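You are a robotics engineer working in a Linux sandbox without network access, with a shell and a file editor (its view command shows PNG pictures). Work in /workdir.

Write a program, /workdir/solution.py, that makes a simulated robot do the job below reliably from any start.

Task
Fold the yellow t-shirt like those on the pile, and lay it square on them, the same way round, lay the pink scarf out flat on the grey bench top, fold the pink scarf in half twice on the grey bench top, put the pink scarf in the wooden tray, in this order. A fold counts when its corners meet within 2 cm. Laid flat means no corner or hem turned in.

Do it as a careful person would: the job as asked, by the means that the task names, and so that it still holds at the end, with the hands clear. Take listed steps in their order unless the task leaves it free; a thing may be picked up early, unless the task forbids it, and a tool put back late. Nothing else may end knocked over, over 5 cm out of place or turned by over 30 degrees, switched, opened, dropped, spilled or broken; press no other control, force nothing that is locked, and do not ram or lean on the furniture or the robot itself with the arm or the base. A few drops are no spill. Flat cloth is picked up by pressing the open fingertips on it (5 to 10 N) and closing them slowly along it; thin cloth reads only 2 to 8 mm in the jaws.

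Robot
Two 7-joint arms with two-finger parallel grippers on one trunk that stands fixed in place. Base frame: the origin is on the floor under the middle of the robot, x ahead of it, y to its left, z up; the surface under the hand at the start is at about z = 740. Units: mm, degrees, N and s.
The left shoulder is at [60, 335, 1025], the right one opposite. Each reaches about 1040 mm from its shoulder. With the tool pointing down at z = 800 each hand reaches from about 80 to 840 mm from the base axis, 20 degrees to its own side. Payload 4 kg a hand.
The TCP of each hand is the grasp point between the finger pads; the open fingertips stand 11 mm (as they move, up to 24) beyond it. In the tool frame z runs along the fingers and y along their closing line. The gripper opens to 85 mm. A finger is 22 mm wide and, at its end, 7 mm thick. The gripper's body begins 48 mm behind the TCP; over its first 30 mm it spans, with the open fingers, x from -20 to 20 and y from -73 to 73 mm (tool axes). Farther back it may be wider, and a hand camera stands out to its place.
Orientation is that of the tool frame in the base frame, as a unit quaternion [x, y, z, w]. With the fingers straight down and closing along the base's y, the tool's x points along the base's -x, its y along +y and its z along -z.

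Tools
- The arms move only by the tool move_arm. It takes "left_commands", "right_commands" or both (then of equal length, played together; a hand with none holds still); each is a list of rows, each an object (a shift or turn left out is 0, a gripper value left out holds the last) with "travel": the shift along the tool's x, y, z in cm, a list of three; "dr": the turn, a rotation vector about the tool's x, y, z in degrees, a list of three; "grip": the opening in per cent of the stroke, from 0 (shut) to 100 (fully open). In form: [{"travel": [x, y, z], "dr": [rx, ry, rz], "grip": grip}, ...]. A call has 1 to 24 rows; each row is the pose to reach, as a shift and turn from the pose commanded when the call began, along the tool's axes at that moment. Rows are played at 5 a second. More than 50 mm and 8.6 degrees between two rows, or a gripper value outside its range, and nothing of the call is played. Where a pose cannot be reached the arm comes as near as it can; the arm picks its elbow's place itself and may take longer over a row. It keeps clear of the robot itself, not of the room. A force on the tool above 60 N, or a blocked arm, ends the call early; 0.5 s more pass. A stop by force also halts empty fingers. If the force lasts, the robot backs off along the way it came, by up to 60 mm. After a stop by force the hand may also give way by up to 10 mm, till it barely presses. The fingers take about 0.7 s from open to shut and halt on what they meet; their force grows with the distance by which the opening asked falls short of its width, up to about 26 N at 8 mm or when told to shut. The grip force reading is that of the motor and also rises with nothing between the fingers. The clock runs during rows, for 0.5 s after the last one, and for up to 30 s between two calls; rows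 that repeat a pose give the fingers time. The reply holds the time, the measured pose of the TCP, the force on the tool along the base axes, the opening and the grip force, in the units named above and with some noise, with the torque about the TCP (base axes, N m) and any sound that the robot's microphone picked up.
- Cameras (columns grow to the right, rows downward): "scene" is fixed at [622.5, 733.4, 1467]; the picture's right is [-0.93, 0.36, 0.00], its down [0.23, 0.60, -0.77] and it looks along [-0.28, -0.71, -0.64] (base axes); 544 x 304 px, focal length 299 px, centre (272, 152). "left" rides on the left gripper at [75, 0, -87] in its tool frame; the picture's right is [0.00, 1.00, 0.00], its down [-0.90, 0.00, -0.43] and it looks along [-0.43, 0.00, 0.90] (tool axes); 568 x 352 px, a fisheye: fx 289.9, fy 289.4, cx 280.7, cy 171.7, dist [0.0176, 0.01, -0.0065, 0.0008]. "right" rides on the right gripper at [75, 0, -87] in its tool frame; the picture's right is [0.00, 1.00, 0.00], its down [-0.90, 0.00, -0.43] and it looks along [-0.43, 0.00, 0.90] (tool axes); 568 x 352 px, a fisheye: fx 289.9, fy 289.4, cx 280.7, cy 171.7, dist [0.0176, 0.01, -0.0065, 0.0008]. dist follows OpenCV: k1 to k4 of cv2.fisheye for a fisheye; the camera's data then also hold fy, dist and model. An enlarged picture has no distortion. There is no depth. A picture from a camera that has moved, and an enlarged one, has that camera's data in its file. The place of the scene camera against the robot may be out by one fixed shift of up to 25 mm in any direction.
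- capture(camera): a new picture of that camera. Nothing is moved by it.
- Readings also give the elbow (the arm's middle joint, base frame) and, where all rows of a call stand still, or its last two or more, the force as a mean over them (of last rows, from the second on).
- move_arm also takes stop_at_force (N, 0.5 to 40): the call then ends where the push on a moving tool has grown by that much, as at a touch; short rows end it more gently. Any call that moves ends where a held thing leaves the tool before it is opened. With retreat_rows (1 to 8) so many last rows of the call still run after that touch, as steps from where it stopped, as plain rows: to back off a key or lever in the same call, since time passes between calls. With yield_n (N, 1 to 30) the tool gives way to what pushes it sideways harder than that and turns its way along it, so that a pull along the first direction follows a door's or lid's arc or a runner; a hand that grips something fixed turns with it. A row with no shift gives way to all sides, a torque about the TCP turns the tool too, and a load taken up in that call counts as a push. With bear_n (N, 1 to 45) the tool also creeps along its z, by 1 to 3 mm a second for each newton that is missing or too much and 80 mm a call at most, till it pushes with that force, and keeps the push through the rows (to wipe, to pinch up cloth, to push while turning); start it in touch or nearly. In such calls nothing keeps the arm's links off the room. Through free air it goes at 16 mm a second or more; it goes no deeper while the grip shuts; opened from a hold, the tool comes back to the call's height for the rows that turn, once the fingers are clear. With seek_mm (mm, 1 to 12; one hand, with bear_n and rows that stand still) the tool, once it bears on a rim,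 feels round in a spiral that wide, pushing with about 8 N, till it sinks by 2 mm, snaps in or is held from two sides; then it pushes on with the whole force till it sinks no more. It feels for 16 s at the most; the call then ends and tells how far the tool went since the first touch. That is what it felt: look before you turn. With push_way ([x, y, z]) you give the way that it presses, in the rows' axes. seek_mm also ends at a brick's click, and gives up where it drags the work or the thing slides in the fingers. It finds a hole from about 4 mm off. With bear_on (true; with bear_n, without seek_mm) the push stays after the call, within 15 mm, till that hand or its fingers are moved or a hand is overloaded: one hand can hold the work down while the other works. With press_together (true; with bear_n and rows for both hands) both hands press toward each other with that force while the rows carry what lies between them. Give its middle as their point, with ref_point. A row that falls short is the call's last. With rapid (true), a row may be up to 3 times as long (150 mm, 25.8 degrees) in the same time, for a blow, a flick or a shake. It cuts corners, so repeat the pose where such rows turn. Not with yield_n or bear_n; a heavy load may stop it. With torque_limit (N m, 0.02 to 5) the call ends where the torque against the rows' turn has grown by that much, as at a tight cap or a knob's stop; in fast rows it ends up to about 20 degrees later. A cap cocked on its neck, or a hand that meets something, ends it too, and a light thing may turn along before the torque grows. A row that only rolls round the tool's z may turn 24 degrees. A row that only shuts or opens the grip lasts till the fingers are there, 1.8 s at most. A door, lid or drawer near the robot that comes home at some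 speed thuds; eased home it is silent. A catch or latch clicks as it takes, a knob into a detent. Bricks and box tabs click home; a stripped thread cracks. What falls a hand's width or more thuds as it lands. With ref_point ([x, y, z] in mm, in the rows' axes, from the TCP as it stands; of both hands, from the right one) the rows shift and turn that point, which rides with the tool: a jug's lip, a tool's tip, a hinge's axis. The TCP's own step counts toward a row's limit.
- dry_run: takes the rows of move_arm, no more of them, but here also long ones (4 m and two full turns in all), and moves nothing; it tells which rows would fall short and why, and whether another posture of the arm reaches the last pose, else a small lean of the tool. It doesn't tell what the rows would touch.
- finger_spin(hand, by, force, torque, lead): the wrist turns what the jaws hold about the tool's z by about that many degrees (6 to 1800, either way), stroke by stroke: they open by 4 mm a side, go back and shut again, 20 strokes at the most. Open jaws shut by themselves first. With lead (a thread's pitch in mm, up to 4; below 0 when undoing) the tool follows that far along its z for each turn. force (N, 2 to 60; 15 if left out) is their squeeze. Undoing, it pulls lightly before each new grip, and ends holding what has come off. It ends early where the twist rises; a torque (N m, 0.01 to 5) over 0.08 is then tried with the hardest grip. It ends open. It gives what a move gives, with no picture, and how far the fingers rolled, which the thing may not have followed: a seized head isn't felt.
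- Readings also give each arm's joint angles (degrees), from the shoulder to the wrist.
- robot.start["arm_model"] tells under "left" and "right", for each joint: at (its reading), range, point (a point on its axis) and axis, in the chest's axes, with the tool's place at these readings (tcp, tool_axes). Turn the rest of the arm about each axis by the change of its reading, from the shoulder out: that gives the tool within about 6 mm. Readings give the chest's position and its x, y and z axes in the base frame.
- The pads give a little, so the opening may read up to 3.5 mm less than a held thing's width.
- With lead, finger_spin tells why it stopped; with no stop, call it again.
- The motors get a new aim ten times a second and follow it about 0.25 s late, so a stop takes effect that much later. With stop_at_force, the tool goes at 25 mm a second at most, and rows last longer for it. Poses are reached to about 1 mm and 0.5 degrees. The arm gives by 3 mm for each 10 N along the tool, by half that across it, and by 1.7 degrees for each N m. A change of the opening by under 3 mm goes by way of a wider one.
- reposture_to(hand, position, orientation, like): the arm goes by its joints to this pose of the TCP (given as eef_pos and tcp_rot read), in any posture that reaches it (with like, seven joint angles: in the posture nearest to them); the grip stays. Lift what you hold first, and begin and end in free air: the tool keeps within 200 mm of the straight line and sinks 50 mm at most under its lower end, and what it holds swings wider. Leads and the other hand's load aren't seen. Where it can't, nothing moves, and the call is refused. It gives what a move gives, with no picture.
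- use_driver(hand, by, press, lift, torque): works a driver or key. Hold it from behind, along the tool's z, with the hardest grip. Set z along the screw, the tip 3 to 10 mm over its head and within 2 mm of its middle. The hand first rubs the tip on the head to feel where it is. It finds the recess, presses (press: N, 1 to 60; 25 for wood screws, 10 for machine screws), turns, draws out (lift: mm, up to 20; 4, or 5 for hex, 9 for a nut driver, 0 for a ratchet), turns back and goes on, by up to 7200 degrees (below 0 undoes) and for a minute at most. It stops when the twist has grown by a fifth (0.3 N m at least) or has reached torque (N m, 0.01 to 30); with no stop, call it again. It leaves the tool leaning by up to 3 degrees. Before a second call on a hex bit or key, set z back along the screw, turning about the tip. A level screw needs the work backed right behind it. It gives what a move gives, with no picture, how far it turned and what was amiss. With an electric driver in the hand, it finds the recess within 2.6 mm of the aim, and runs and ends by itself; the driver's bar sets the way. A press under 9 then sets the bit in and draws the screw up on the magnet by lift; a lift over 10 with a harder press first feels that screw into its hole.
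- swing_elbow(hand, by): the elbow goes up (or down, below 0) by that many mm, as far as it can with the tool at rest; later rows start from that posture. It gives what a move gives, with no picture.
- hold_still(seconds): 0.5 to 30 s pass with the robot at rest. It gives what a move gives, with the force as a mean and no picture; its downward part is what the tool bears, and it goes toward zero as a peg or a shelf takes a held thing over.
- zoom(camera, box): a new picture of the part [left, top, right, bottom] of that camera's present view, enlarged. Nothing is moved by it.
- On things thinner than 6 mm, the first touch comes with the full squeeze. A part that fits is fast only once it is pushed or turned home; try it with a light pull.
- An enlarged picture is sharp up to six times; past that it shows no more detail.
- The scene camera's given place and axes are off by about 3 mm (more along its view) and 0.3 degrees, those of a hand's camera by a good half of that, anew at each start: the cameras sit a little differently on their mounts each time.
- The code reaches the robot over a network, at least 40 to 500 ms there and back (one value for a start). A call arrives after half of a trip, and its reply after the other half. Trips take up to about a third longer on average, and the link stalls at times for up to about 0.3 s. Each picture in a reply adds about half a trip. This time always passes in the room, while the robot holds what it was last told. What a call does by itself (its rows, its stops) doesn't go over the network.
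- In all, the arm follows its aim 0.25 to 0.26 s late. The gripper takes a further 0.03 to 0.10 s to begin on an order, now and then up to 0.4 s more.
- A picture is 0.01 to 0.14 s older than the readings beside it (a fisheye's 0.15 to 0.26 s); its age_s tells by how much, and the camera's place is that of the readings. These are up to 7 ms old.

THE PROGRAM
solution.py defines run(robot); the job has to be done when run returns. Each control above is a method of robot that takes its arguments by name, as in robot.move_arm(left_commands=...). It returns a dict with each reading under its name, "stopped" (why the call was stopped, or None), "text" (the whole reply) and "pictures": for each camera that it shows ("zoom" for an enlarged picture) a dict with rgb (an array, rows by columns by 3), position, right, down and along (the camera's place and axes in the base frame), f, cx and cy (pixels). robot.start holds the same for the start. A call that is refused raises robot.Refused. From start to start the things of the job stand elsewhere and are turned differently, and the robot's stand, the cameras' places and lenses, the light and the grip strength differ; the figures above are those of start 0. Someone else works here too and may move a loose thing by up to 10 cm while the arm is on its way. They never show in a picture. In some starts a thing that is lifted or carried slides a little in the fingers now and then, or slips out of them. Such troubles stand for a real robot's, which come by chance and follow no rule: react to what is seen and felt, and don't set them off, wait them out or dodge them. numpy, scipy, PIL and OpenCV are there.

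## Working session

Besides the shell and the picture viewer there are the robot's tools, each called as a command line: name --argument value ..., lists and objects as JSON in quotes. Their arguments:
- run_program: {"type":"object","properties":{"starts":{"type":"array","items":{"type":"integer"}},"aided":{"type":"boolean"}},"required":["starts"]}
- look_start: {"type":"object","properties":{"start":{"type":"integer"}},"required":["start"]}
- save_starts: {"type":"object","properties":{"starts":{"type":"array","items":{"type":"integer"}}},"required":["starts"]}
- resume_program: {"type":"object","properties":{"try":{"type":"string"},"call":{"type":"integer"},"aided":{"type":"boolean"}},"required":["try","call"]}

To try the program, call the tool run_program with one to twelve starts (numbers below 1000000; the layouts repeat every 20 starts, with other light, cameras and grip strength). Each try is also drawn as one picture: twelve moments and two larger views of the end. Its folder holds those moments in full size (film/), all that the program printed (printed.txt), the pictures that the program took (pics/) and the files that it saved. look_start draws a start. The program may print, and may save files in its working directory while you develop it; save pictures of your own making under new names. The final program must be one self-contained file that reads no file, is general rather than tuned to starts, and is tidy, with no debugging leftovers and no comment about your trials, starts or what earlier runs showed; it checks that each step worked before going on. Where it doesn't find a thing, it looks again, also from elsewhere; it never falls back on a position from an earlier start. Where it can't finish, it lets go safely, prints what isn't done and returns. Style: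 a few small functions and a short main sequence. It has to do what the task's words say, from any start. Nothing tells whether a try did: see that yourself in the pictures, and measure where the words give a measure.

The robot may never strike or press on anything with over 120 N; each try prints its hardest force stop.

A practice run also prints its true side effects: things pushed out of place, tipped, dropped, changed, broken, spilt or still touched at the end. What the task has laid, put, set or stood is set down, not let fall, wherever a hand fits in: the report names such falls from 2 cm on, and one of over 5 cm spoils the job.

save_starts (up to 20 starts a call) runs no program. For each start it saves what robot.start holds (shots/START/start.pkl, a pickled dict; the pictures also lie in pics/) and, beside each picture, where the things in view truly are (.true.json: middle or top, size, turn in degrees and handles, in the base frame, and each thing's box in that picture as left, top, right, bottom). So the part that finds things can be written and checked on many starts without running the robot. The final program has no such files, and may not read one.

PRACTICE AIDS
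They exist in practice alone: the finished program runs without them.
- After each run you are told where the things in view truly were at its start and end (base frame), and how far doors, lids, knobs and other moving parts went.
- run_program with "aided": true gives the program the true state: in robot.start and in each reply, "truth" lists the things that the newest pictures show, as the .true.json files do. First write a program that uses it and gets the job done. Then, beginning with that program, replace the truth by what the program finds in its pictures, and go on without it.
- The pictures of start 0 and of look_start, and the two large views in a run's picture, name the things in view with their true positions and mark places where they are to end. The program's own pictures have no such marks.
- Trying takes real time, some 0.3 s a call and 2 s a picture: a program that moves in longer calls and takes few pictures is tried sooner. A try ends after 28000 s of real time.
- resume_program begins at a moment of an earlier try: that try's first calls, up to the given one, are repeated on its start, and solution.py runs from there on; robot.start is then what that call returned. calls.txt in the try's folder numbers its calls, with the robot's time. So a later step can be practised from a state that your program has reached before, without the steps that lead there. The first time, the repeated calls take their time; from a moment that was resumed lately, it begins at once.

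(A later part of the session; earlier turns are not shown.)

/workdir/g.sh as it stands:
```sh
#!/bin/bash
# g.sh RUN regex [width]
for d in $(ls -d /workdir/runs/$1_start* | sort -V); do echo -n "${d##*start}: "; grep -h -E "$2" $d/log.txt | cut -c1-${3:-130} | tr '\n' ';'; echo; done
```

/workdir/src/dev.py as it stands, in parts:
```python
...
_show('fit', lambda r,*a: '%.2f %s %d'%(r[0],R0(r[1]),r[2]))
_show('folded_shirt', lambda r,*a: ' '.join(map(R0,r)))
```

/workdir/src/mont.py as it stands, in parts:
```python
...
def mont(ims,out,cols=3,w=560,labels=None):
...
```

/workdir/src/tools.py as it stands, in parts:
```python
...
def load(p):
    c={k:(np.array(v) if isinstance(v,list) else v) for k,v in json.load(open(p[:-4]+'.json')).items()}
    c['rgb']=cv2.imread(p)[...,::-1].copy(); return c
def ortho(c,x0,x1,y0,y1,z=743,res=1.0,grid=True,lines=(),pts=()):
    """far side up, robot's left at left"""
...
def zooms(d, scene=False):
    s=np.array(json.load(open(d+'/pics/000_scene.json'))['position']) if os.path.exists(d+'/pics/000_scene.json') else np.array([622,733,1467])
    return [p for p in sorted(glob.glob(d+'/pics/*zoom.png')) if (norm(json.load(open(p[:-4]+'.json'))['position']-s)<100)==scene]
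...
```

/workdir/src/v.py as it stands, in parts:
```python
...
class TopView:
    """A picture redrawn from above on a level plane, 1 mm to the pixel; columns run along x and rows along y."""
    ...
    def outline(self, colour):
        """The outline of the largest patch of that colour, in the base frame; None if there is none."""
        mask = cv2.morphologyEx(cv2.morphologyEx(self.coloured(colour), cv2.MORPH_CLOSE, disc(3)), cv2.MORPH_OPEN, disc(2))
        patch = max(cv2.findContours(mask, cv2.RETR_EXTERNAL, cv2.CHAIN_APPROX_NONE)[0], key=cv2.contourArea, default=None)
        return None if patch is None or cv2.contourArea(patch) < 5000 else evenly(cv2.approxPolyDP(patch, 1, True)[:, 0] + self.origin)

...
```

run_program --starts '[20,21,22,23,24,25,26,27,28,29,30,36]' --aided true

```text
start 20: the program ran to its end; ended at 184 s after 80 calls; force stops 0; side effects: none; picture: runs/028_start20/film.png
truly, at the start (base frame, mm): yellow t-shirt middle [621.0, -576.0, 774.0], its own corners (two of the hem, then the upper outer ends) [[559.0, -574.0, 742.0], [615.0, -575.0, 741.0], [656.0, -672.0, 741.0], [567.0, -494.0, 741.0]], the middle of its top edge [706.0, -592.0, 745.0], 20% lying open; pink scarf middle [643.0, 284.0, 757.0], its own corners [[676.0, 250.0, 741.0], [706.0, 363.0, 741.0], [545.0, 371.0, 741.0], [535.0, 169.0, 741.0]], 37% lying open; grey bench top top [598.0, -160.0, 740.0], turned 90.0 degrees; wooden tray top [363.0, 240.0, 746.0], turned -90.0 degrees; wooden tray middle [363.0, 240.0, 754.0], turned -90.0 degrees
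truly, at the end (base frame, mm): yellow t-shirt middle [348.0, -617.0, 796.0], its own corners (two of the hem, then the upper outer ends) [[429.0, -558.0, 792.0], [447.0, -636.0, 792.0], [402.0, -562.0, 791.0], [406.0, -652.0, 811.0]], the middle of its top edge [459.0, -611.0, 785.0], 27% lying open; pink scarf middle [643.0, 284.0, 757.0], its own corners [[676.0, 250.0, 741.0], [706.0, 363.0, 741.0], [545.0, 371.0, 741.0], [535.0, 169.0, 741.0]], 37% lying open; grey bench top top [598.0, -160.0, 740.0], turned 90.0 degrees; wooden tray top [363.0, 240.0, 746.0], turned -90.0 degrees; wooden tray middle [363.0, 240.0, 754.0], turned -90.0 degrees; folded teal t-shirt middle [359.0, -612.0, 771.0], turned -81.0 degrees

start 21: the program ran to its end; ended at 167 s after 79 calls; force stops 0; side effects: none; picture: runs/028_start21/film.png
truly, at the start (base frame, mm): yellow t-shirt middle [621.0, -576.0, 774.0], its own corners (two of the hem, then the upper outer ends) [[559.0, -574.0, 742.0], [615.0, -575.0, 741.0], [656.0, -672.0, 741.0], [567.0, -494.0, 741.0]], the middle of its top edge [706.0, -592.0, 745.0], 20% lying open; pink scarf middle [643.0, 284.0, 757.0], its own corners [[676.0, 250.0, 741.0], [706.0, 363.0, 741.0], [545.0, 371.0, 741.0], [535.0, 169.0, 741.0]], 37% lying open; grey bench top top [598.0, -160.0, 740.0], turned 90.0 degrees; wooden tray top [363.0, 240.0, 746.0], turned -90.0 degrees; wooden tray middle [363.0, 240.0, 754.0], turned -90.0 degrees; folded teal t-shirt middle [363.0, -581.0, 771.0], turned -93.0 degrees; folded green t-shirt middle [373.0, -580.0, 750.0], turned -95.0 degrees
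truly, at the end (base frame, mm): yellow t-shirt middle [355.0, -585.0, 794.0], its own corners (two of the hem, then the upper outer ends) [[462.0, -513.0, 794.0], [447.0, -675.0, 793.0], [415.0, -585.0, 787.0], [417.0, -605.0, 798.0]], the middle of its top edge [464.0, -592.0, 786.0], 29% lying open; pink scarf middle [643.0, 284.0, 757.0], its own corners [[676.0, 250.0, 741.0], [706.0, 363.0, 741.0], [545.0, 371.0, 741.0], [535.0, 169.0, 741.0]], 37% lying open; grey bench top top [598.0, -160.0, 740.0], turned 90.0 degrees; wooden tray top [367.0, 277.0, 746.0], turned -87.0 degrees; wooden tray middle [367.0, 277.0, 754.0], turned -87.0 degrees; folded teal t-shirt middle [363.0, -581.0, 771.0], turned -93.0 degrees

start 22: the program ran to its end; ended at 143 s after 65 calls; force stops 0; side effects: none; picture: runs/028_start22/film.png
truly, at the start (base frame, mm): yellow t-shirt middle [615.0, -684.0, 774.0], its own corners (two of the hem, then the upper outer ends) [[677.0, -685.0, 742.0], [622.0, -685.0, 741.0], [580.0, -587.0, 741.0], [669.0, -765.0, 741.0]], the middle of its top edge [530.0, -668.0, 745.0], 20% lying open; pink scarf middle [643.0, 184.0, 757.0], its own corners [[676.0, 150.0, 741.0], [706.0, 264.0, 741.0], [545.0, 271.0, 741.0], [535.0, 69.0, 741.0]], 37% lying open; grey bench top top [598.0, -260.0, 740.0], turned 90.0 degrees; wooden tray top [364.0, 122.0, 746.0], turned -90.0 degrees; wooden tray middle [364.0, 122.0, 754.0], turned -90.0 degrees
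truly, at the end (base frame, mm): yellow t-shirt middle [353.0, -695.0, 795.0], its own corners (two of the hem, then the upper outer ends) [[437.0, -588.0, 772.0], [442.0, -776.0, 796.0], [396.0, -711.0, 798.0], [410.0, -672.0, 788.0]], the middle of its top edge [441.0, -752.0, 793.0], 28% lying open; pink scarf middle [643.0, 184.0, 757.0], its own corners [[676.0, 150.0, 741.0], [706.0, 264.0, 741.0], [545.0, 271.0, 741.0], [535.0, 69.0, 741.0]], 37% lying open; grey bench top top [598.0, -260.0, 740.0], turned 90.0 degrees; wooden tray top [364.0, 122.0, 746.0], turned -90.0 degrees; wooden tray middle [364.0, 122.0, 754.0], turned -90.0 degrees; folded teal t-shirt middle [362.0, -697.0, 771.0], turned -87.0 degrees

start 23: the program ran to its end; ended at 185 s after 79 calls; force stops 0; side effects: none; picture: runs/028_start23/film.png
truly, at the start (base frame, mm): yellow t-shirt middle [622.0, -576.0, 774.0], its own corners (two of the hem, then the upper outer ends) [[559.0, -574.0, 742.0], [615.0, -574.0, 741.0], [656.0, -672.0, 741.0], [568.0, -494.0, 741.0]], the middle of its top edge [706.0, -592.0, 745.0], 20% lying open; pink scarf middle [643.0, 284.0, 757.0], its own corners [[676.0, 250.0, 741.0], [706.0, 364.0, 741.0], [545.0, 371.0, 741.0], [535.0, 169.0, 741.0]], 37% lying open; grey bench top top [598.0, -160.0, 740.0], turned 90.0 degrees; wooden tray top [363.0, 240.0, 746.0], turned -90.0 degrees; wooden tray middle [363.0, 240.0, 754.0], turned -90.0 degrees
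truly, at the end (base frame, mm): yellow t-shirt middle [356.0, -616.0, 795.0], its own corners (two of the hem, then the upper outer ends) [[435.0, -583.0, 794.0], [453.0, -639.0, 790.0], [396.0, -586.0, 787.0], [423.0, -642.0, 799.0]], the middle of its top edge [470.0, -642.0, 789.0], 27% lying open; pink scarf middle [643.0, 284.0, 757.0], its own corners [[676.0, 250.0, 741.0], [706.0, 364.0, 741.0], [545.0, 371.0, 741.0], [535.0, 169.0, 741.0]], 37% lying open; grey bench top top [598.0, -160.0, 740.0], turned 90.0 degrees; wooden tray top [363.0, 240.0, 746.0], turned -90.0 degrees; wooden tray middle [363.0, 240.0, 754.0], turned -90.0 degrees; folded teal t-shirt middle [367.0, -615.0, 771.0], turned -92.0 degrees

start 24: the program ran to its end; ended at 183 s after 80 calls; force stops 0; side effects: none; picture: runs/028_start24/film.png
truly, at the start (base frame, mm): yellow t-shirt middle [622.0, -576.0, 774.0], its own corners (two of the hem, then the upper outer ends) [[559.0, -574.0, 742.0], [615.0, -574.0, 741.0], [656.0, -672.0, 741.0], [568.0, -494.0, 741.0]], the middle of its top edge [706.0, -592.0, 745.0], 20% lying open; pink scarf middle [643.0, 284.0, 757.0], its own corners [[676.0, 250.0, 741.0], [706.0, 364.0, 741.0], [545.0, 371.0, 741.0], [535.0, 169.0, 741.0]], 37% lying open; grey bench top top [598.0, -160.0, 740.0], turned 90.0 degrees; wooden tray top [363.0, 240.0, 746.0], turned -90.0 degrees; wooden tray middle [363.0, 240.0, 754.0], turned -90.0 degrees
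truly, at the end (base frame, mm): yellow t-shirt middle [350.0, -587.0, 795.0], its own corners (two of the hem, then the upper outer ends) [[454.0, -536.0, 789.0], [428.0, -636.0, 798.0], [409.0, -559.0, 787.0], [408.0, -618.0, 798.0]], the middle of its top edge [459.0, -613.0, 786.0], 27% lying open; pink scarf middle [643.0, 284.0, 757.0], its own corners [[676.0, 250.0, 741.0], [706.0, 364.0, 741.0], [545.0, 371.0, 741.0], [535.0, 169.0, 741.0]], 37% lying open; grey bench top top [598.0, -160.0, 740.0], turned 90.0 degrees; wooden tray top [366.0, 259.0, 746.0], turned -88.0 degrees; wooden tray middle [366.0, 259.0, 754.0], turned -88.0 degrees; folded teal t-shirt middle [358.0, -587.0, 771.0], turned -97.0 degrees

start 25: the program ran to its end; ended at 193 s after 89 calls; force stops 0; side effects: child top is still touched; picture: runs/028_start25/film.png
truly, at the start (base frame, mm): yellow t-shirt middle [622.0, -576.0, 774.0], its own corners (two of the hem, then the upper outer ends) [[559.0, -574.0, 742.0], [615.0, -574.0, 741.0], [656.0, -672.0, 741.0], [568.0, -494.0, 741.0]], the middle of its top edge [706.0, -592.0, 745.0], 20% lying open; pink scarf middle [643.0, 284.0, 757.0], its own corners [[676.0, 250.0, 741.0], [706.0, 364.0, 741.0], [545.0, 371.0, 741.0], [535.0, 169.0, 741.0]], 37% lying open; grey bench top top [598.0, -160.0, 740.0], turned 90.0 degrees; wooden tray top [363.0, 240.0, 746.0], turned -90.0 degrees; wooden tray middle [363.0, 240.0, 754.0], turned -90.0 degrees
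truly, at the end (base frame, mm): yellow t-shirt middle [356.0, -602.0, 792.0], its own corners (two of the hem, then the upper outer ends) [[462.0, -541.0, 782.0], [393.0, -698.0, 799.0], [385.0, -651.0, 787.0], [410.0, -594.0, 786.0]], the middle of its top edge [470.0, -645.0, 783.0], 32% lying open; pink scarf middle [643.0, 284.0, 757.0], its own corners [[676.0, 250.0, 741.0], [706.0, 364.0, 741.0], [545.0, 371.0, 741.0], [535.0, 169.0, 741.0]], 37% lying open; grey bench top top [598.0, -160.0, 740.0], turned 90.0 degrees; wooden tray top [363.0, 240.0, 746.0], turned -90.0 degrees; folded teal t-shirt middle [369.0, -613.0, 771.0], turned -105.0 degrees; folded green t-shirt middle [379.0, -612.0, 750.0], turned -108.0 degrees; wooden tray middle [363.0, 240.0, 754.0], turned -90.0 degrees

start 26: the program ran to its end; ended at 173 s after 82 calls; force stops 0; side effects: none; picture: runs/028_start26/film.png
truly, at the start (base frame, mm): yellow t-shirt middle [622.0, -576.0, 774.0], its own corners (two of the hem, then the upper outer ends) [[559.0, -574.0, 742.0], [615.0, -574.0, 741.0], [656.0, -672.0, 741.0], [568.0, -494.0, 741.0]], the middle of its top edge [706.0, -592.0, 745.0], 20% lying open; pink scarf middle [643.0, 284.0, 757.0], its own corners [[676.0, 250.0, 741.0], [706.0, 364.0, 741.0], [545.0, 371.0, 741.0], [535.0, 169.0, 741.0]], 37% lying open; grey bench top top [598.0, -160.0, 740.0], turned 90.0 degrees; wooden tray top [363.0, 240.0, 746.0], turned -90.0 degrees; wooden tray middle [363.0, 240.0, 754.0], turned -90.0 degrees; folded teal t-shirt middle [365.0, -583.0, 771.0], turned -79.0 degrees; folded green t-shirt middle [376.0, -571.0, 750.0], turned -81.0 degrees
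truly, at the end (base frame, mm): yellow t-shirt middle [357.0, -588.0, 796.0], its own corners (two of the hem, then the upper outer ends) [[428.0, -523.0, 795.0], [462.0, -607.0, 792.0], [409.0, -535.0, 798.0], [413.0, -623.0, 810.0]], the middle of its top edge [465.0, -583.0, 789.0], 27% lying open; pink scarf middle [643.0, 284.0, 757.0], its own corners [[676.0, 250.0, 741.0], [706.0, 364.0, 741.0], [545.0, 371.0, 741.0], [535.0, 169.0, 741.0]], 37% lying open; grey bench top top [598.0, -160.0, 740.0], turned 90.0 degrees; wooden tray top [363.0, 240.0, 746.0], turned -90.0 degrees; wooden tray middle [363.0, 240.0, 754.0], turned -90.0 degrees; folded teal t-shirt middle [365.0, -583.0, 771.0], turned -79.0 degrees

start 27: the program ran to its end; ended at 193 s after 81 calls; force stops 0; side effects: none; picture: runs/028_start27/film.png
truly, at the start (base frame, mm): yellow t-shirt middle [622.0, -576.0, 774.0], its own corners (two of the hem, then the upper outer ends) [[559.0, -574.0, 742.0], [615.0, -574.0, 741.0], [656.0, -672.0, 741.0], [568.0, -494.0, 741.0]], the middle of its top edge [706.0, -592.0, 745.0], 20% lying open; pink scarf middle [643.0, 284.0, 757.0], its own corners [[676.0, 250.0, 741.0], [706.0, 364.0, 741.0], [545.0, 371.0, 741.0], [535.0, 169.0, 741.0]], 37% lying open; grey bench top top [598.0, -160.0, 740.0], turned 90.0 degrees; wooden tray top [363.0, 240.0, 746.0], turned -90.0 degrees; wooden tray middle [363.0, 240.0, 754.0], turned -90.0 degrees; folded teal t-shirt middle [374.0, -578.0, 771.0], turned -79.0 degrees; folded green t-shirt middle [385.0, -566.0, 750.0], turned -82.0 degrees
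truly, at the end (base frame, mm): yellow t-shirt middle [366.0, -579.0, 794.0], its own corners (two of the hem, then the upper outer ends) [[445.0, -486.0, 785.0], [473.0, -658.0, 795.0], [412.0, -557.0, 787.0], [434.0, -583.0, 792.0]], the middle of its top edge [478.0, -570.0, 784.0], 29% lying open; pink scarf middle [643.0, 284.0, 757.0], its own corners [[676.0, 250.0, 741.0], [706.0, 364.0, 741.0], [545.0, 371.0, 741.0], [535.0, 169.0, 741.0]], 37% lying open; grey bench top top [598.0, -160.0, 740.0], turned 90.0 degrees; wooden tray top [368.0, 278.0, 746.0], turned -86.0 degrees; wooden tray middle [368.0, 278.0, 754.0], turned -86.0 degrees; folded teal t-shirt middle [374.0, -578.0, 771.0], turned -79.0 degrees

start 28: the program ran to its end; ended at 165 s after 79 calls; force stops 0; side effects: none; picture: runs/028_start28/film.png
truly, at the start (base frame, mm): yellow t-shirt middle [615.0, -284.0, 774.0], its own corners (two of the hem, then the upper outer ends) [[677.0, -286.0, 742.0], [621.0, -285.0, 741.0], [580.0, -188.0, 741.0], [669.0, -366.0, 741.0]], the middle of its top edge [530.0, -268.0, 745.0], 20% lying open; pink scarf middle [643.0, 584.0, 757.0], its own corners [[676.0, 550.0, 741.0], [706.0, 663.0, 741.0], [545.0, 671.0, 741.0], [535.0, 469.0, 741.0]], 37% lying open; grey bench top top [598.0, 140.0, 740.0], turned 90.0 degrees; wooden tray top [361.0, 516.0, 746.0], turned -89.0 degrees; wooden tray middle [361.0, 516.0, 754.0], turned -89.0 degrees; folded teal t-shirt middle [367.0, -264.0, 771.0], turned -101.0 degrees; folded green t-shirt middle [377.0, -267.0, 750.0], turned -103.0 degrees
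truly, at the end (base frame, mm): yellow t-shirt middle [356.0, -265.0, 793.0], its own corners (two of the hem, then the upper outer ends) [[454.0, -206.0, 804.0], [424.0, -372.0, 788.0], [420.0, -290.0, 787.0], [436.0, -214.0, 794.0]], the middle of its top edge [471.0, -277.0, 783.0], 32% lying open; pink scarf middle [643.0, 584.0, 757.0], its own corners [[676.0, 550.0, 741.0], [706.0, 663.0, 741.0], [545.0, 671.0, 741.0], [535.0, 469.0, 741.0]], 37% lying open; grey bench top top [598.0, 140.0, 740.0], turned 90.0 degrees; wooden tray top [361.0, 516.0, 746.0], turned -89.0 degrees; folded teal t-shirt middle [367.0, -264.0, 771.0], turned -101.0 degrees

start 29: the program ran to its end; ended at 172 s after 82 calls; force stops 0; side effects: none; picture: runs/028_start29/film.png
truly, at the start (base frame, mm): yellow t-shirt middle [621.0, -576.0, 774.0], its own corners (two of the hem, then the upper outer ends) [[559.0, -574.0, 742.0], [615.0, -575.0, 741.0], [656.0, -672.0, 741.0], [567.0, -494.0, 741.0]], the middle of its top edge [706.0, -592.0, 745.0], 20% lying open; pink scarf middle [643.0, 284.0, 757.0], its own corners [[676.0, 250.0, 741.0], [706.0, 363.0, 741.0], [545.0, 371.0, 741.0], [535.0, 169.0, 741.0]], 37% lying open; grey bench top top [598.0, -160.0, 740.0], turned 90.0 degrees; wooden tray top [363.0, 240.0, 746.0], turned -90.0 degrees; wooden tray middle [363.0, 240.0, 754.0], turned -90.0 degrees
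truly, at the end (base frame, mm): yellow t-shirt middle [371.0, -562.0, 794.0], its own corners (two of the hem, then the upper outer ends) [[475.0, -498.0, 794.0], [461.0, -619.0, 792.0], [424.0, -509.0, 793.0], [435.0, -599.0, 798.0]], the middle of its top edge [482.0, -582.0, 783.0], 28% lying open; pink scarf middle [643.0, 284.0, 757.0], its own corners [[676.0, 250.0, 741.0], [706.0, 363.0, 741.0], [545.0, 371.0, 741.0], [535.0, 169.0, 741.0]], 37% lying open; grey bench top top [598.0, -160.0, 740.0], turned 90.0 degrees; wooden tray top [363.0, 240.0, 746.0], turned -90.0 degrees; wooden tray middle [363.0, 240.0, 754.0], turned -90.0 degrees; folded teal t-shirt middle [379.0, -558.0, 771.0], turned -92.0 degrees

start 30: the program ran to its end; ended at 198 s after 93 calls; force stops 0; side effects: none; picture: runs/028_start30/film.png
truly, at the start (base frame, mm): yellow t-shirt middle [621.0, -576.0, 774.0], its own corners (two of the hem, then the upper outer ends) [[559.0, -574.0, 742.0], [615.0, -575.0, 741.0], [656.0, -672.0, 741.0], [567.0, -494.0, 741.0]], the middle of its top edge [706.0, -592.0, 745.0], 20% lying open; pink scarf middle [643.0, 284.0, 757.0], its own corners [[676.0, 250.0, 741.0], [706.0, 363.0, 741.0], [545.0, 371.0, 741.0], [535.0, 169.0, 741.0]], 37% lying open; grey bench top top [598.0, -160.0, 740.0], turned 90.0 degrees; wooden tray top [363.0, 240.0, 746.0], turned -90.0 degrees; wooden tray middle [363.0, 240.0, 754.0], turned -90.0 degrees; folded teal t-shirt middle [348.0, -574.0, 771.0], turned -94.0 degrees; folded green t-shirt middle [358.0, -575.0, 750.0], turned -97.0 degrees
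truly, at the end (base frame, mm): yellow t-shirt middle [722.0, -85.0, 747.0], its own corners (two of the hem, then the upper outer ends) [[618.0, -114.0, 746.0], [815.0, -304.0, 750.0], [551.0, -226.0, 744.0], [818.0, 131.0, 753.0]], the middle of its top edge [607.0, 25.0, 742.0], 60% lying open; pink scarf middle [643.0, 284.0, 757.0], its own corners [[676.0, 251.0, 741.0], [706.0, 363.0, 741.0], [545.0, 371.0, 741.0], [535.0, 169.0, 741.0]], 37% lying open; grey bench top top [598.0, -160.0, 740.0], turned 90.0 degrees; wooden tray top [363.0, 240.0, 746.0], turned -90.0 degrees

start 36: the program ran to its end; ended at 188 s after 79 calls; force stops 0; side effects: none; picture: runs/028_start36/film.png
truly, at the start (base frame, mm): yellow t-shirt middle [621.0, -476.0, 774.0], its own corners (two of the hem, then the upper outer ends) [[559.0, -474.0, 742.0], [615.0, -475.0, 741.0], [656.0, -572.0, 741.0], [567.0, -394.0, 741.0]], the middle of its top edge [706.0, -492.0, 745.0], 20% lying open; pink scarf middle [643.0, 384.0, 757.0], its own corners [[676.0, 350.0, 741.0], [706.0, 463.0, 741.0], [545.0, 471.0, 741.0], [535.0, 269.0, 741.0]], 37% lying open; grey bench top top [598.0, -60.0, 740.0], turned 90.0 degrees; wooden tray top [361.0, 345.0, 746.0], turned -87.0 degrees; wooden tray middle [361.0, 345.0, 754.0], turned -87.0 degrees; folded teal t-shirt middle [371.0, -437.0, 771.0], turned -101.0 degrees; folded green t-shirt middle [381.0, -438.0, 750.0], turned -104.0 degrees
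truly, at the end (base frame, mm): yellow t-shirt middle [357.0, -433.0, 793.0], its own corners (two of the hem, then the upper outer ends) [[458.0, -387.0, 800.0], [420.0, -515.0, 801.0], [396.0, -470.0, 799.0], [418.0, -442.0, 787.0]], the middle of its top edge [470.0, -453.0, 783.0], 32% lying open; pink scarf middle [643.0, 384.0, 757.0], its own corners [[676.0, 350.0, 741.0], [706.0, 463.0, 741.0], [545.0, 471.0, 741.0], [535.0, 269.0, 741.0]], 37% lying open; grey bench top top [598.0, -60.0, 740.0], turned 90.0 degrees; wooden tray top [361.0, 345.0, 746.0], turned -87.0 degrees; wooden tray middle [361.0, 345.0, 754.0], turned -87.0 degrees; folded teal t-shirt middle [371.0, -437.0, 771.0], turned -101.0 degrees
```

```bash
cd /workdir; ./g.sh 028 "variant|^fit|^folded|>>|MISH|!" 70 | sed 's/Tue Dec 22//; s/folded_shirt/fs/g'
```

```text
20:  21:03:28 2026 variant 0;fit 0.14 [358,-796] 59;fit 0.55 [915,47] -140;fit 0.51 [538,-139] 5;fit 0.73 [287,-117] 1;fs [360,-610] 9 [216,177];fs [506,-109] -25 [443,168];fs [351,-617] 9 [228,191];>> off [-10,-5] 1 [228,191];fs [352,-615] 8 [229,190];>> off [-8,-4] 0 [229,190];
21:  21:03:30 2026 variant 1;fit 0.15 [361,-798] 59;fit 0.49 [928,62] -141;fit 0.53 [539,-57] -3;fit 0.76 [294,-94] 0;fs [365,-580] -2 [217,176];fs [530,-40] -25 [449,180];fs [357,-586] -1 [226,222];>> off [-8,-6] 1 [226,222];fs [359,-583] -2 [226,221];>> off [-6,-3] 0 [226,221];
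22:  21:03:28 2026 variant 2;fit 0.14 [316,-862] 51;fit 0.57 [499,-194] 0;fit 0.75 [277,-219] 0;fs [362,-694] 3 [217,177];fs [499,-213] -26 [444,209];fs [358,-694] 93 [240,234];>> off [-4,1] 90 [240,234];fs [355,-690] 177 [225,211];>> off [-6,5] 174 [225,211];
23:  21:03:29 2026 variant 0;fit 0.14 [357,-794] 59;fit 0.52 [944,21] -144;fit 0.55 [527,-123] 2;fit 0.75 [283,-124] 1;fs [368,-614] -1 [216,176];fs [506,-113] -23 [445,172];fs [360,-616] 0 [230,192];>> off [-8,-2] 1 [230,192];fs [363,-614] 0 [230,193];>> off [-5,-1] 1 [230,193];
24:  21:05:03 2026 variant 1;fit 0.14 [360,-797] 59;fit 0.58 [958,20] -147;fit 0.54 [531,-79] -4;fit 0.72 [288,-110] 0;fs [360,-587] -6 [219,177];fs [530,-54] -25 [449,170];fs [353,-585] -4 [231,196];>> off [-7,2] 2 [231,196];fs [356,-585] -4 [230,195];>> off [-4,2] 2 [230,195];
25:  21:03:30 2026 variant 2;fit 0.14 [359,-796] 59;fit 0.35 [944,20] -144;fit 0.57 [524,-87] -3;fit 0.67 [286,-116] 0;fs [371,-611] -15 [216,176];fs [492,-122] -26 [437,204];fs [367,-606] -13 [230,223];>> off [-5,5] 2 [230,223];MISHAP time;
26:  21:05:08 2026 variant 0;fit 0.14 [363,-796] 59;fit 0.55 [932,76] -142;fit 0.48 [553,-49] -3;fit 0.67 [283,-87] 0;fs [368,-582] 12 [218,177];fs [506,-82] -23 [449,177];   ! 72 left hand out of reach, approached as far as the arm can: row ;fs [360,-588] 14 [221,204];>> off [-10,-5] 2 [221,204];fs [363,-586] 13 [223,205];>> off [-6,-3] 1 [223,205];
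27:  21:05:10 2026 variant 1;fit 0.14 [361,-797] 59;fit 0.51 [957,47] -145;fit 0.51 [536,-58] -4;fit 0.73 [288,-89] 0;fs [377,-577] 10 [216,177];fs [529,-35] -23 [439,186];fs [371,-579] 11 [225,219];>> off [-7,-1] 1 [225,219];fs [374,-577] 10 [226,219];>> off [-3,0] 0 [226,219];
28:  21:05:07 2026 variant 2;fit 0.14 [312,-459] 49;fit 0.47 [943,191] -141;fit 0.47 [550,60] -1;fit 0.75 [290,44] -2;fs [368,-266] -10 [218,177];fs [497,52] 25 [440,209];fs [366,-270] -102 [239,237];>> off [-1,-5] -92 [239,237];fs [369,-261] -11 [234,232];>> off [0,5] -1 [234,232];
29:  21:03:24 2026 variant 0;fit 0.15 [361,-797] 59;fit 0.58 [919,46] -140;fit 0.46 [564,-95] 0;fit 0.71 [285,-111] 1;fs [381,-556] -1 [218,177];fs [507,-105] -24 [448,173];fs [373,-564] -2 [228,200];>> off [-8,-7] -1 [228,200];fs [378,-562] -4 [227,201];>> off [-3,-6] -3 [227,201];
30:  21:05:09 2026 variant 1;fit 0.14 [921,-394] -128;fit 0.35 [1038,35] -158;fit 0.50 [941,57] -144;fit 0.46 [553,-71] -2;fit 0.70 [285,-95] 0;MISHAP time;
36:  21:05:12 2026 variant 2;fit 0.14 [924,-300] -129;fit 0.54 [948,123] -145;fit 0.50 [552,29] -6;fit 0.77 [285,-10] -1;fs [372,-437] -11 [219,178];fs [500,-23] -25 [443,209];fs [367,-431] -13 [230,229];>> off [-6,5] -2 [230,229];fs [366,-433] -12 [231,228];>> off [-7,3] -1 [231,228];
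```

```bash
cd /workdir; python3 - <<'E'
exec(open('/workdir/src/tools.py').read())
ims=[];L=[];W=260
for s in (20,23,26,29,21,24,22,36):
    P=zooms(f'runs/028_start{s}')
    for i,z in ((-5,743),(-3,745),(-2,795)):
        c=load(P[i]); o=TopView(c,c['position'][1],z).outline('yellow'); m=(o.max(0)+o.min(0))/2; h=np.ptp(o,axis=0).max()/2+15
        ims.append(cv2.resize(ortho(c,m[0]-h,m[0]+h,m[1]-h,m[1]+h,z=z,res=2*h/W,grid=False),(W,W))); L.append(str(s))
mont(ims,'v/a.png',6,W,L)
E
cut -c1-150 runs/028_start20/log.txt | grep -v "pic\|truth [pw]"
```

```text
Tue Dec 22 21:03:28 2026 variant 0
   truth yell {own_corners: [[559, -574, 742], [615, -575, 741], [656, -672, 741], [567, -494, 741]], neck: [706, -592, 745], lies_open: 0.2, top_z: 8
   truth teal {centre: [359, -612, 771], yaw: -81.0}
fit 0.14 [358,-796] 59
shut      188/18.8 | r [663, -666, 742, -10, 0, 0] e4 F[0, 0, 3] w3.2 el-10 q19
pinch     228/20.2 | r [662, -668, 798, -10, 0, 0] e2 F[-1, 0, -1] w3.2 el-11 q19
carry     475/29.9 | r [601, -413, 821, 0, 0, 0] e2 F[0, 0, 0] w3.2 el-26 q4
   truth yell {own_corners: [[519, -51, 741], [544, -124, 745], [599, -414, 822], [604, -118, 741]], neck: [480, -240, 744], lies_open: 0.39, top_z: 8
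   truth gree {centre: [370, -600, 750], yaw: -83.0}
shut      777/41.2 | l [509, -24, 745, 63, 0, 0] e5 F[0, 0, 7] w3.0 el75 q-83
pinch     816/42.6 | l [507, -23, 801, 63, 0, 0] e1 F[0, -1, 0] w3.0 el71 q-84
carry     896/45.4 | l [539, 79, 1150, 49, 2, -2] e2 F[0, -1, -1] w3.0 el36 q-69 | r [537, -300, 1150, -13, 0, 0] e4 F[1, 1, 0] w3.2 el-11 q-19
stretch   967/48.1 | l [540, 116, 1150, 49, 1, -1] e0 F[0, -1, 0] w3.0 el37 q-65 | r [540, -342, 1151, -14, 0, 0] e0 F[0, 1, 0] w3.2 el-13 q-14
carry     1157/53.8 | l [800, 112, 748, 49, 10, -3] e2 F[0, -1, 1] w3.0 el23 q-60 | r [800, -337, 747, -14, 5, 0] e2 F[0, 1, 0] w3.2 el-7 q-14
let_go    1214/56.6 | l [844, 114, 826, 49, 18, -6] e2 F[0, -1, 0] w45.0 el25 q-58 | r [845, -339, 827, -14, 14, 0] e1 F[0, 0, 0] w45.1 el-11 q-13
   truth yell {own_corners: [[771, 128, 761], [637, -56, 755], [808, -337, 747], [508, 8, 742]], neck: [590, -229, 745], lies_open: 0.7, top_z: 766.0}
fit 0.55 [915,47] -140
shut      1334/70.6 | l [537, -6, 742, 64, 0, 0] e2 F[1, 0, 3] w3.3 el69 q-82 | r [800, -317, 743, 41, 7, 6] e1 F[0, -1, 4] w2.7 el-28 q41
pinch     1358/72.8 | l [536, -7, 801, 64, 0, 0] e2 F[0, 0, -1] w3.3 el65 q-83 | r [799, -317, 802, 41, 7, 6] e2 F[1, 0, 1] w2.7 el-25 q41
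carry     1388/75.8 | l [540, 99, 1142, 24, 1, -1] e3 F[0, -1, 1] w3.3 el24 q-44 | r [540, -323, 1143, 1, 0, 0] e3 F[0, 1, 1] w2.7 el-7 q-1
stretch   1403/77.5 | l [540, 111, 1141, 24, 1, -1] e0 F[0, -2, 0] w3.3 el26 q-42 | r [540, -335, 1140, 1, 0, 0] e0 F[-1, 3, -1] w2.7 el-10 q1
carry     1457/82.5 | l [798, 104, 746, 23, 10, -3] e3 F[0, -2, 2] w3.3 el25 q-36 | r [804, -334, 748, 1, 5, 0] e4 F[-1, 1, 2] w2.7 el-12 q1
let_go    1479/84.4 | l [841, 107, 822, 23, 19, -6] e5 F[1, -1, 0] w45.1 el17 q-34 | r [847, -332, 823, 1, 14, 0] e4 F[0, 0, 0] w45.5 el-4 q1
   truth yell {own_corners: [[523, 2, 749], [557, -291, 745], [833, -355, 749], [803, 112, 744]], neck: [726, -127, 748], lies_open: 0.7, top_z: 762.0
fit 0.51 [538,-139] 5
shut      1559/98.9 | l [541, -12, 742, 59, 0, 0] e2 F[1, 1, 5] w2.7 el70 q-78 | r [572, -260, 742, -40, 0, 0] e3 F[0, 0, 6] w3.3 el11 q-42
pinch     1586/100.3 | l [539, -11, 800, 59, 0, 0] e3 F[0, 0, -1] w2.7 el67 q-80 | r [570, -262, 799, -40, 0, 0] e1 F[-1, 0, 2] w3.3 el13 q-43
carry     1647/103.1 | l [538, 15, 1206, 52, 10, -7] e2 F[1, 0, 0] w2.7 el28 q-80 | r [540, -242, 1204, -46, 6, 1] e2 F[1, 0, -1] w3.3 el4 q-54
stretch   1676/104.7 | l [539, 26, 1203, 52, 10, -7] e0 F[1, -2, 0] w2.7 el28 q-78 | r [539, -253, 1204, -46, 6, 1] e0 F[0, 2, -1] w3.3 el11 q-53
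carry     1811/110.4 | l [320, 26, 749, 52, 0, 0] e4 F[0, -2, 0] w2.7 el54 q-80 | r [325, -254, 743, -46, 1, 0] e7 F[1, 2, 2] w3.3 el2 q-54
let_go    1832/112.3 | l [275, 25, 828, 52, 0, 0] e3 F[0, 1, 0] w45.2 el55 q-90 | r [277, -251, 826, -46, 0, 0] e3 F[0, 1, 0] w44.7 el8 q-62
   truth yell {own_corners: [[290, 28, 745], [304, -259, 741], [604, -272, 741], [590, 80, 741]], neck: [710, -113, 742], lies_open: 0.91, top_z: 769.
fit 0.73 [287,-117] 1
shut      1931/124.4 | l [301, -24, 743, 1, 0, 1] e4 F[-1, 1, 2] w4.5 el-58 q-77 | r [686, -19, 743, 1, 0, 0] e4 F[0, 0, 2] w4.1 el4 q-24
pinch     1974/126.0 | l [301, -24, 801, 1, 0, 0] e3 F[0, 0, -1] w4.5 el-60 q-74 | r [685, -19, 802, 1, 0, 0] e3 F[0, 0, 0] w4.1 el0 q-24
carry     2051/129.1 | l [361, 59, 1077, -25, 0, 1] e2 F[0, 0, 0] w4.5 el-44 q-25 | r [714, -103, 1075, -25, 14, 5] e2 F[-1, 0, 1] w4.1 el9 q-42
carry     2299/137.1 | l [349, 35, 748, -25, 0, 1] e4 F[0, 0, 2] w4.5 el-82 q-48 | r [701, -133, 745, -25, 0, 0] e2 F[-1, 0, 0] w4.1 el11 q-39
let_go    2335/138.9 | l [361, 65, 830, -25, 0, 1] e7 F[0, 1, -1] w30.3 el-85 q-38 | r [715, -102, 828, -25, 0, 0] e3 F[0, -1, -1] w29.9 el8 q-42
   truth yell {own_corners: [[319, 12, 744], [315, -21, 742], [632, -76, 742], [592, -220, 752]], neck: [689, -210, 742], lies_open: 0.47, top_z: 767.
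folded_shirt [360,-610] 9 [216,177]
folded_shirt [506,-109] -25 [443,168]
shut      2460/158.0 | l [518, -60, 748, -115, -11, -22] e5 F[0, 0, 3] w7.6 el-156 q70 | r [473, -166, 746, -115, 0, 0] e4 F[1, -1, 4] w6.4 el76 q-111
pinch     2549/160.1 | l [518, -61, 803, -115, -11, -22] e3 F[1, 0, -1] w7.2 el-153 q70 | r [471, -168, 801, -115, 0, 0] e4 F[-1, 0, 0] w6.0 el78 q-11
carry     2818/164.8 | l [477, -538, 1025, -82, 18, -54] e6 F[1, -1, -1] w4.8 el-51 q14 | r [496, -655, 1032, -81, 0, 0] e5 F[0, 1, 0] w5.5 el64 q-32
carry     2937/168.4 | l [254, -571, 799, -81, 7, -39] e4 F[2, 0, 2] w4.8 el-40 q-5 | r [271, -687, 796, -81, 0, 0] e4 F[1, 0, 3] w5.5 el79 q3
let_go    2959/171.0 | l [226, -577, 874, -81, 7, -41] e7 F[1, 0, 1] w29.7 el-41 q-8 | r [239, -692, 874, -81, 0, 0] e3 F[0, 1, 0] w29.7 el75 q2
   truth yell {own_corners: [[427, -558, 796], [445, -638, 790], [401, -563, 793], [405, -654, 813]], neck: [456, -612, 788], lies_open: 0.26, top_z: 
folded_shirt [351,-617] 9 [228,191]
>> off [-10,-5] 1 [228,191]
pressed   2977/179.5 | l [456, 124, 1049, 0, 0, 0] e12 F[-1, 0, 0] w85.1 el-23 q-31 | r [353, -619, 779, -81, 0, 0] e4 F[0, 0, 5] w85.6 el146 q7
nudged    2990/180.6 | l [456, 124, 1050, 0, 0, 0] e12 F[0, 1, 0] w85.1 el-23 q-31 | r [360, -613, 778, -81, 0, 0] e3 F[-2, -1, 4] w85.2 el149 q5
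   truth yell {own_corners: [[429, -558, 792], [447, -636, 792], [402, -562, 791], [406, -652, 811]], neck: [459, -611, 785], lies_open: 0.27, top_z: 
folded_shirt [352,-615] 8 [229,190]
>> off [-8,-4] 0 [229,190]
```

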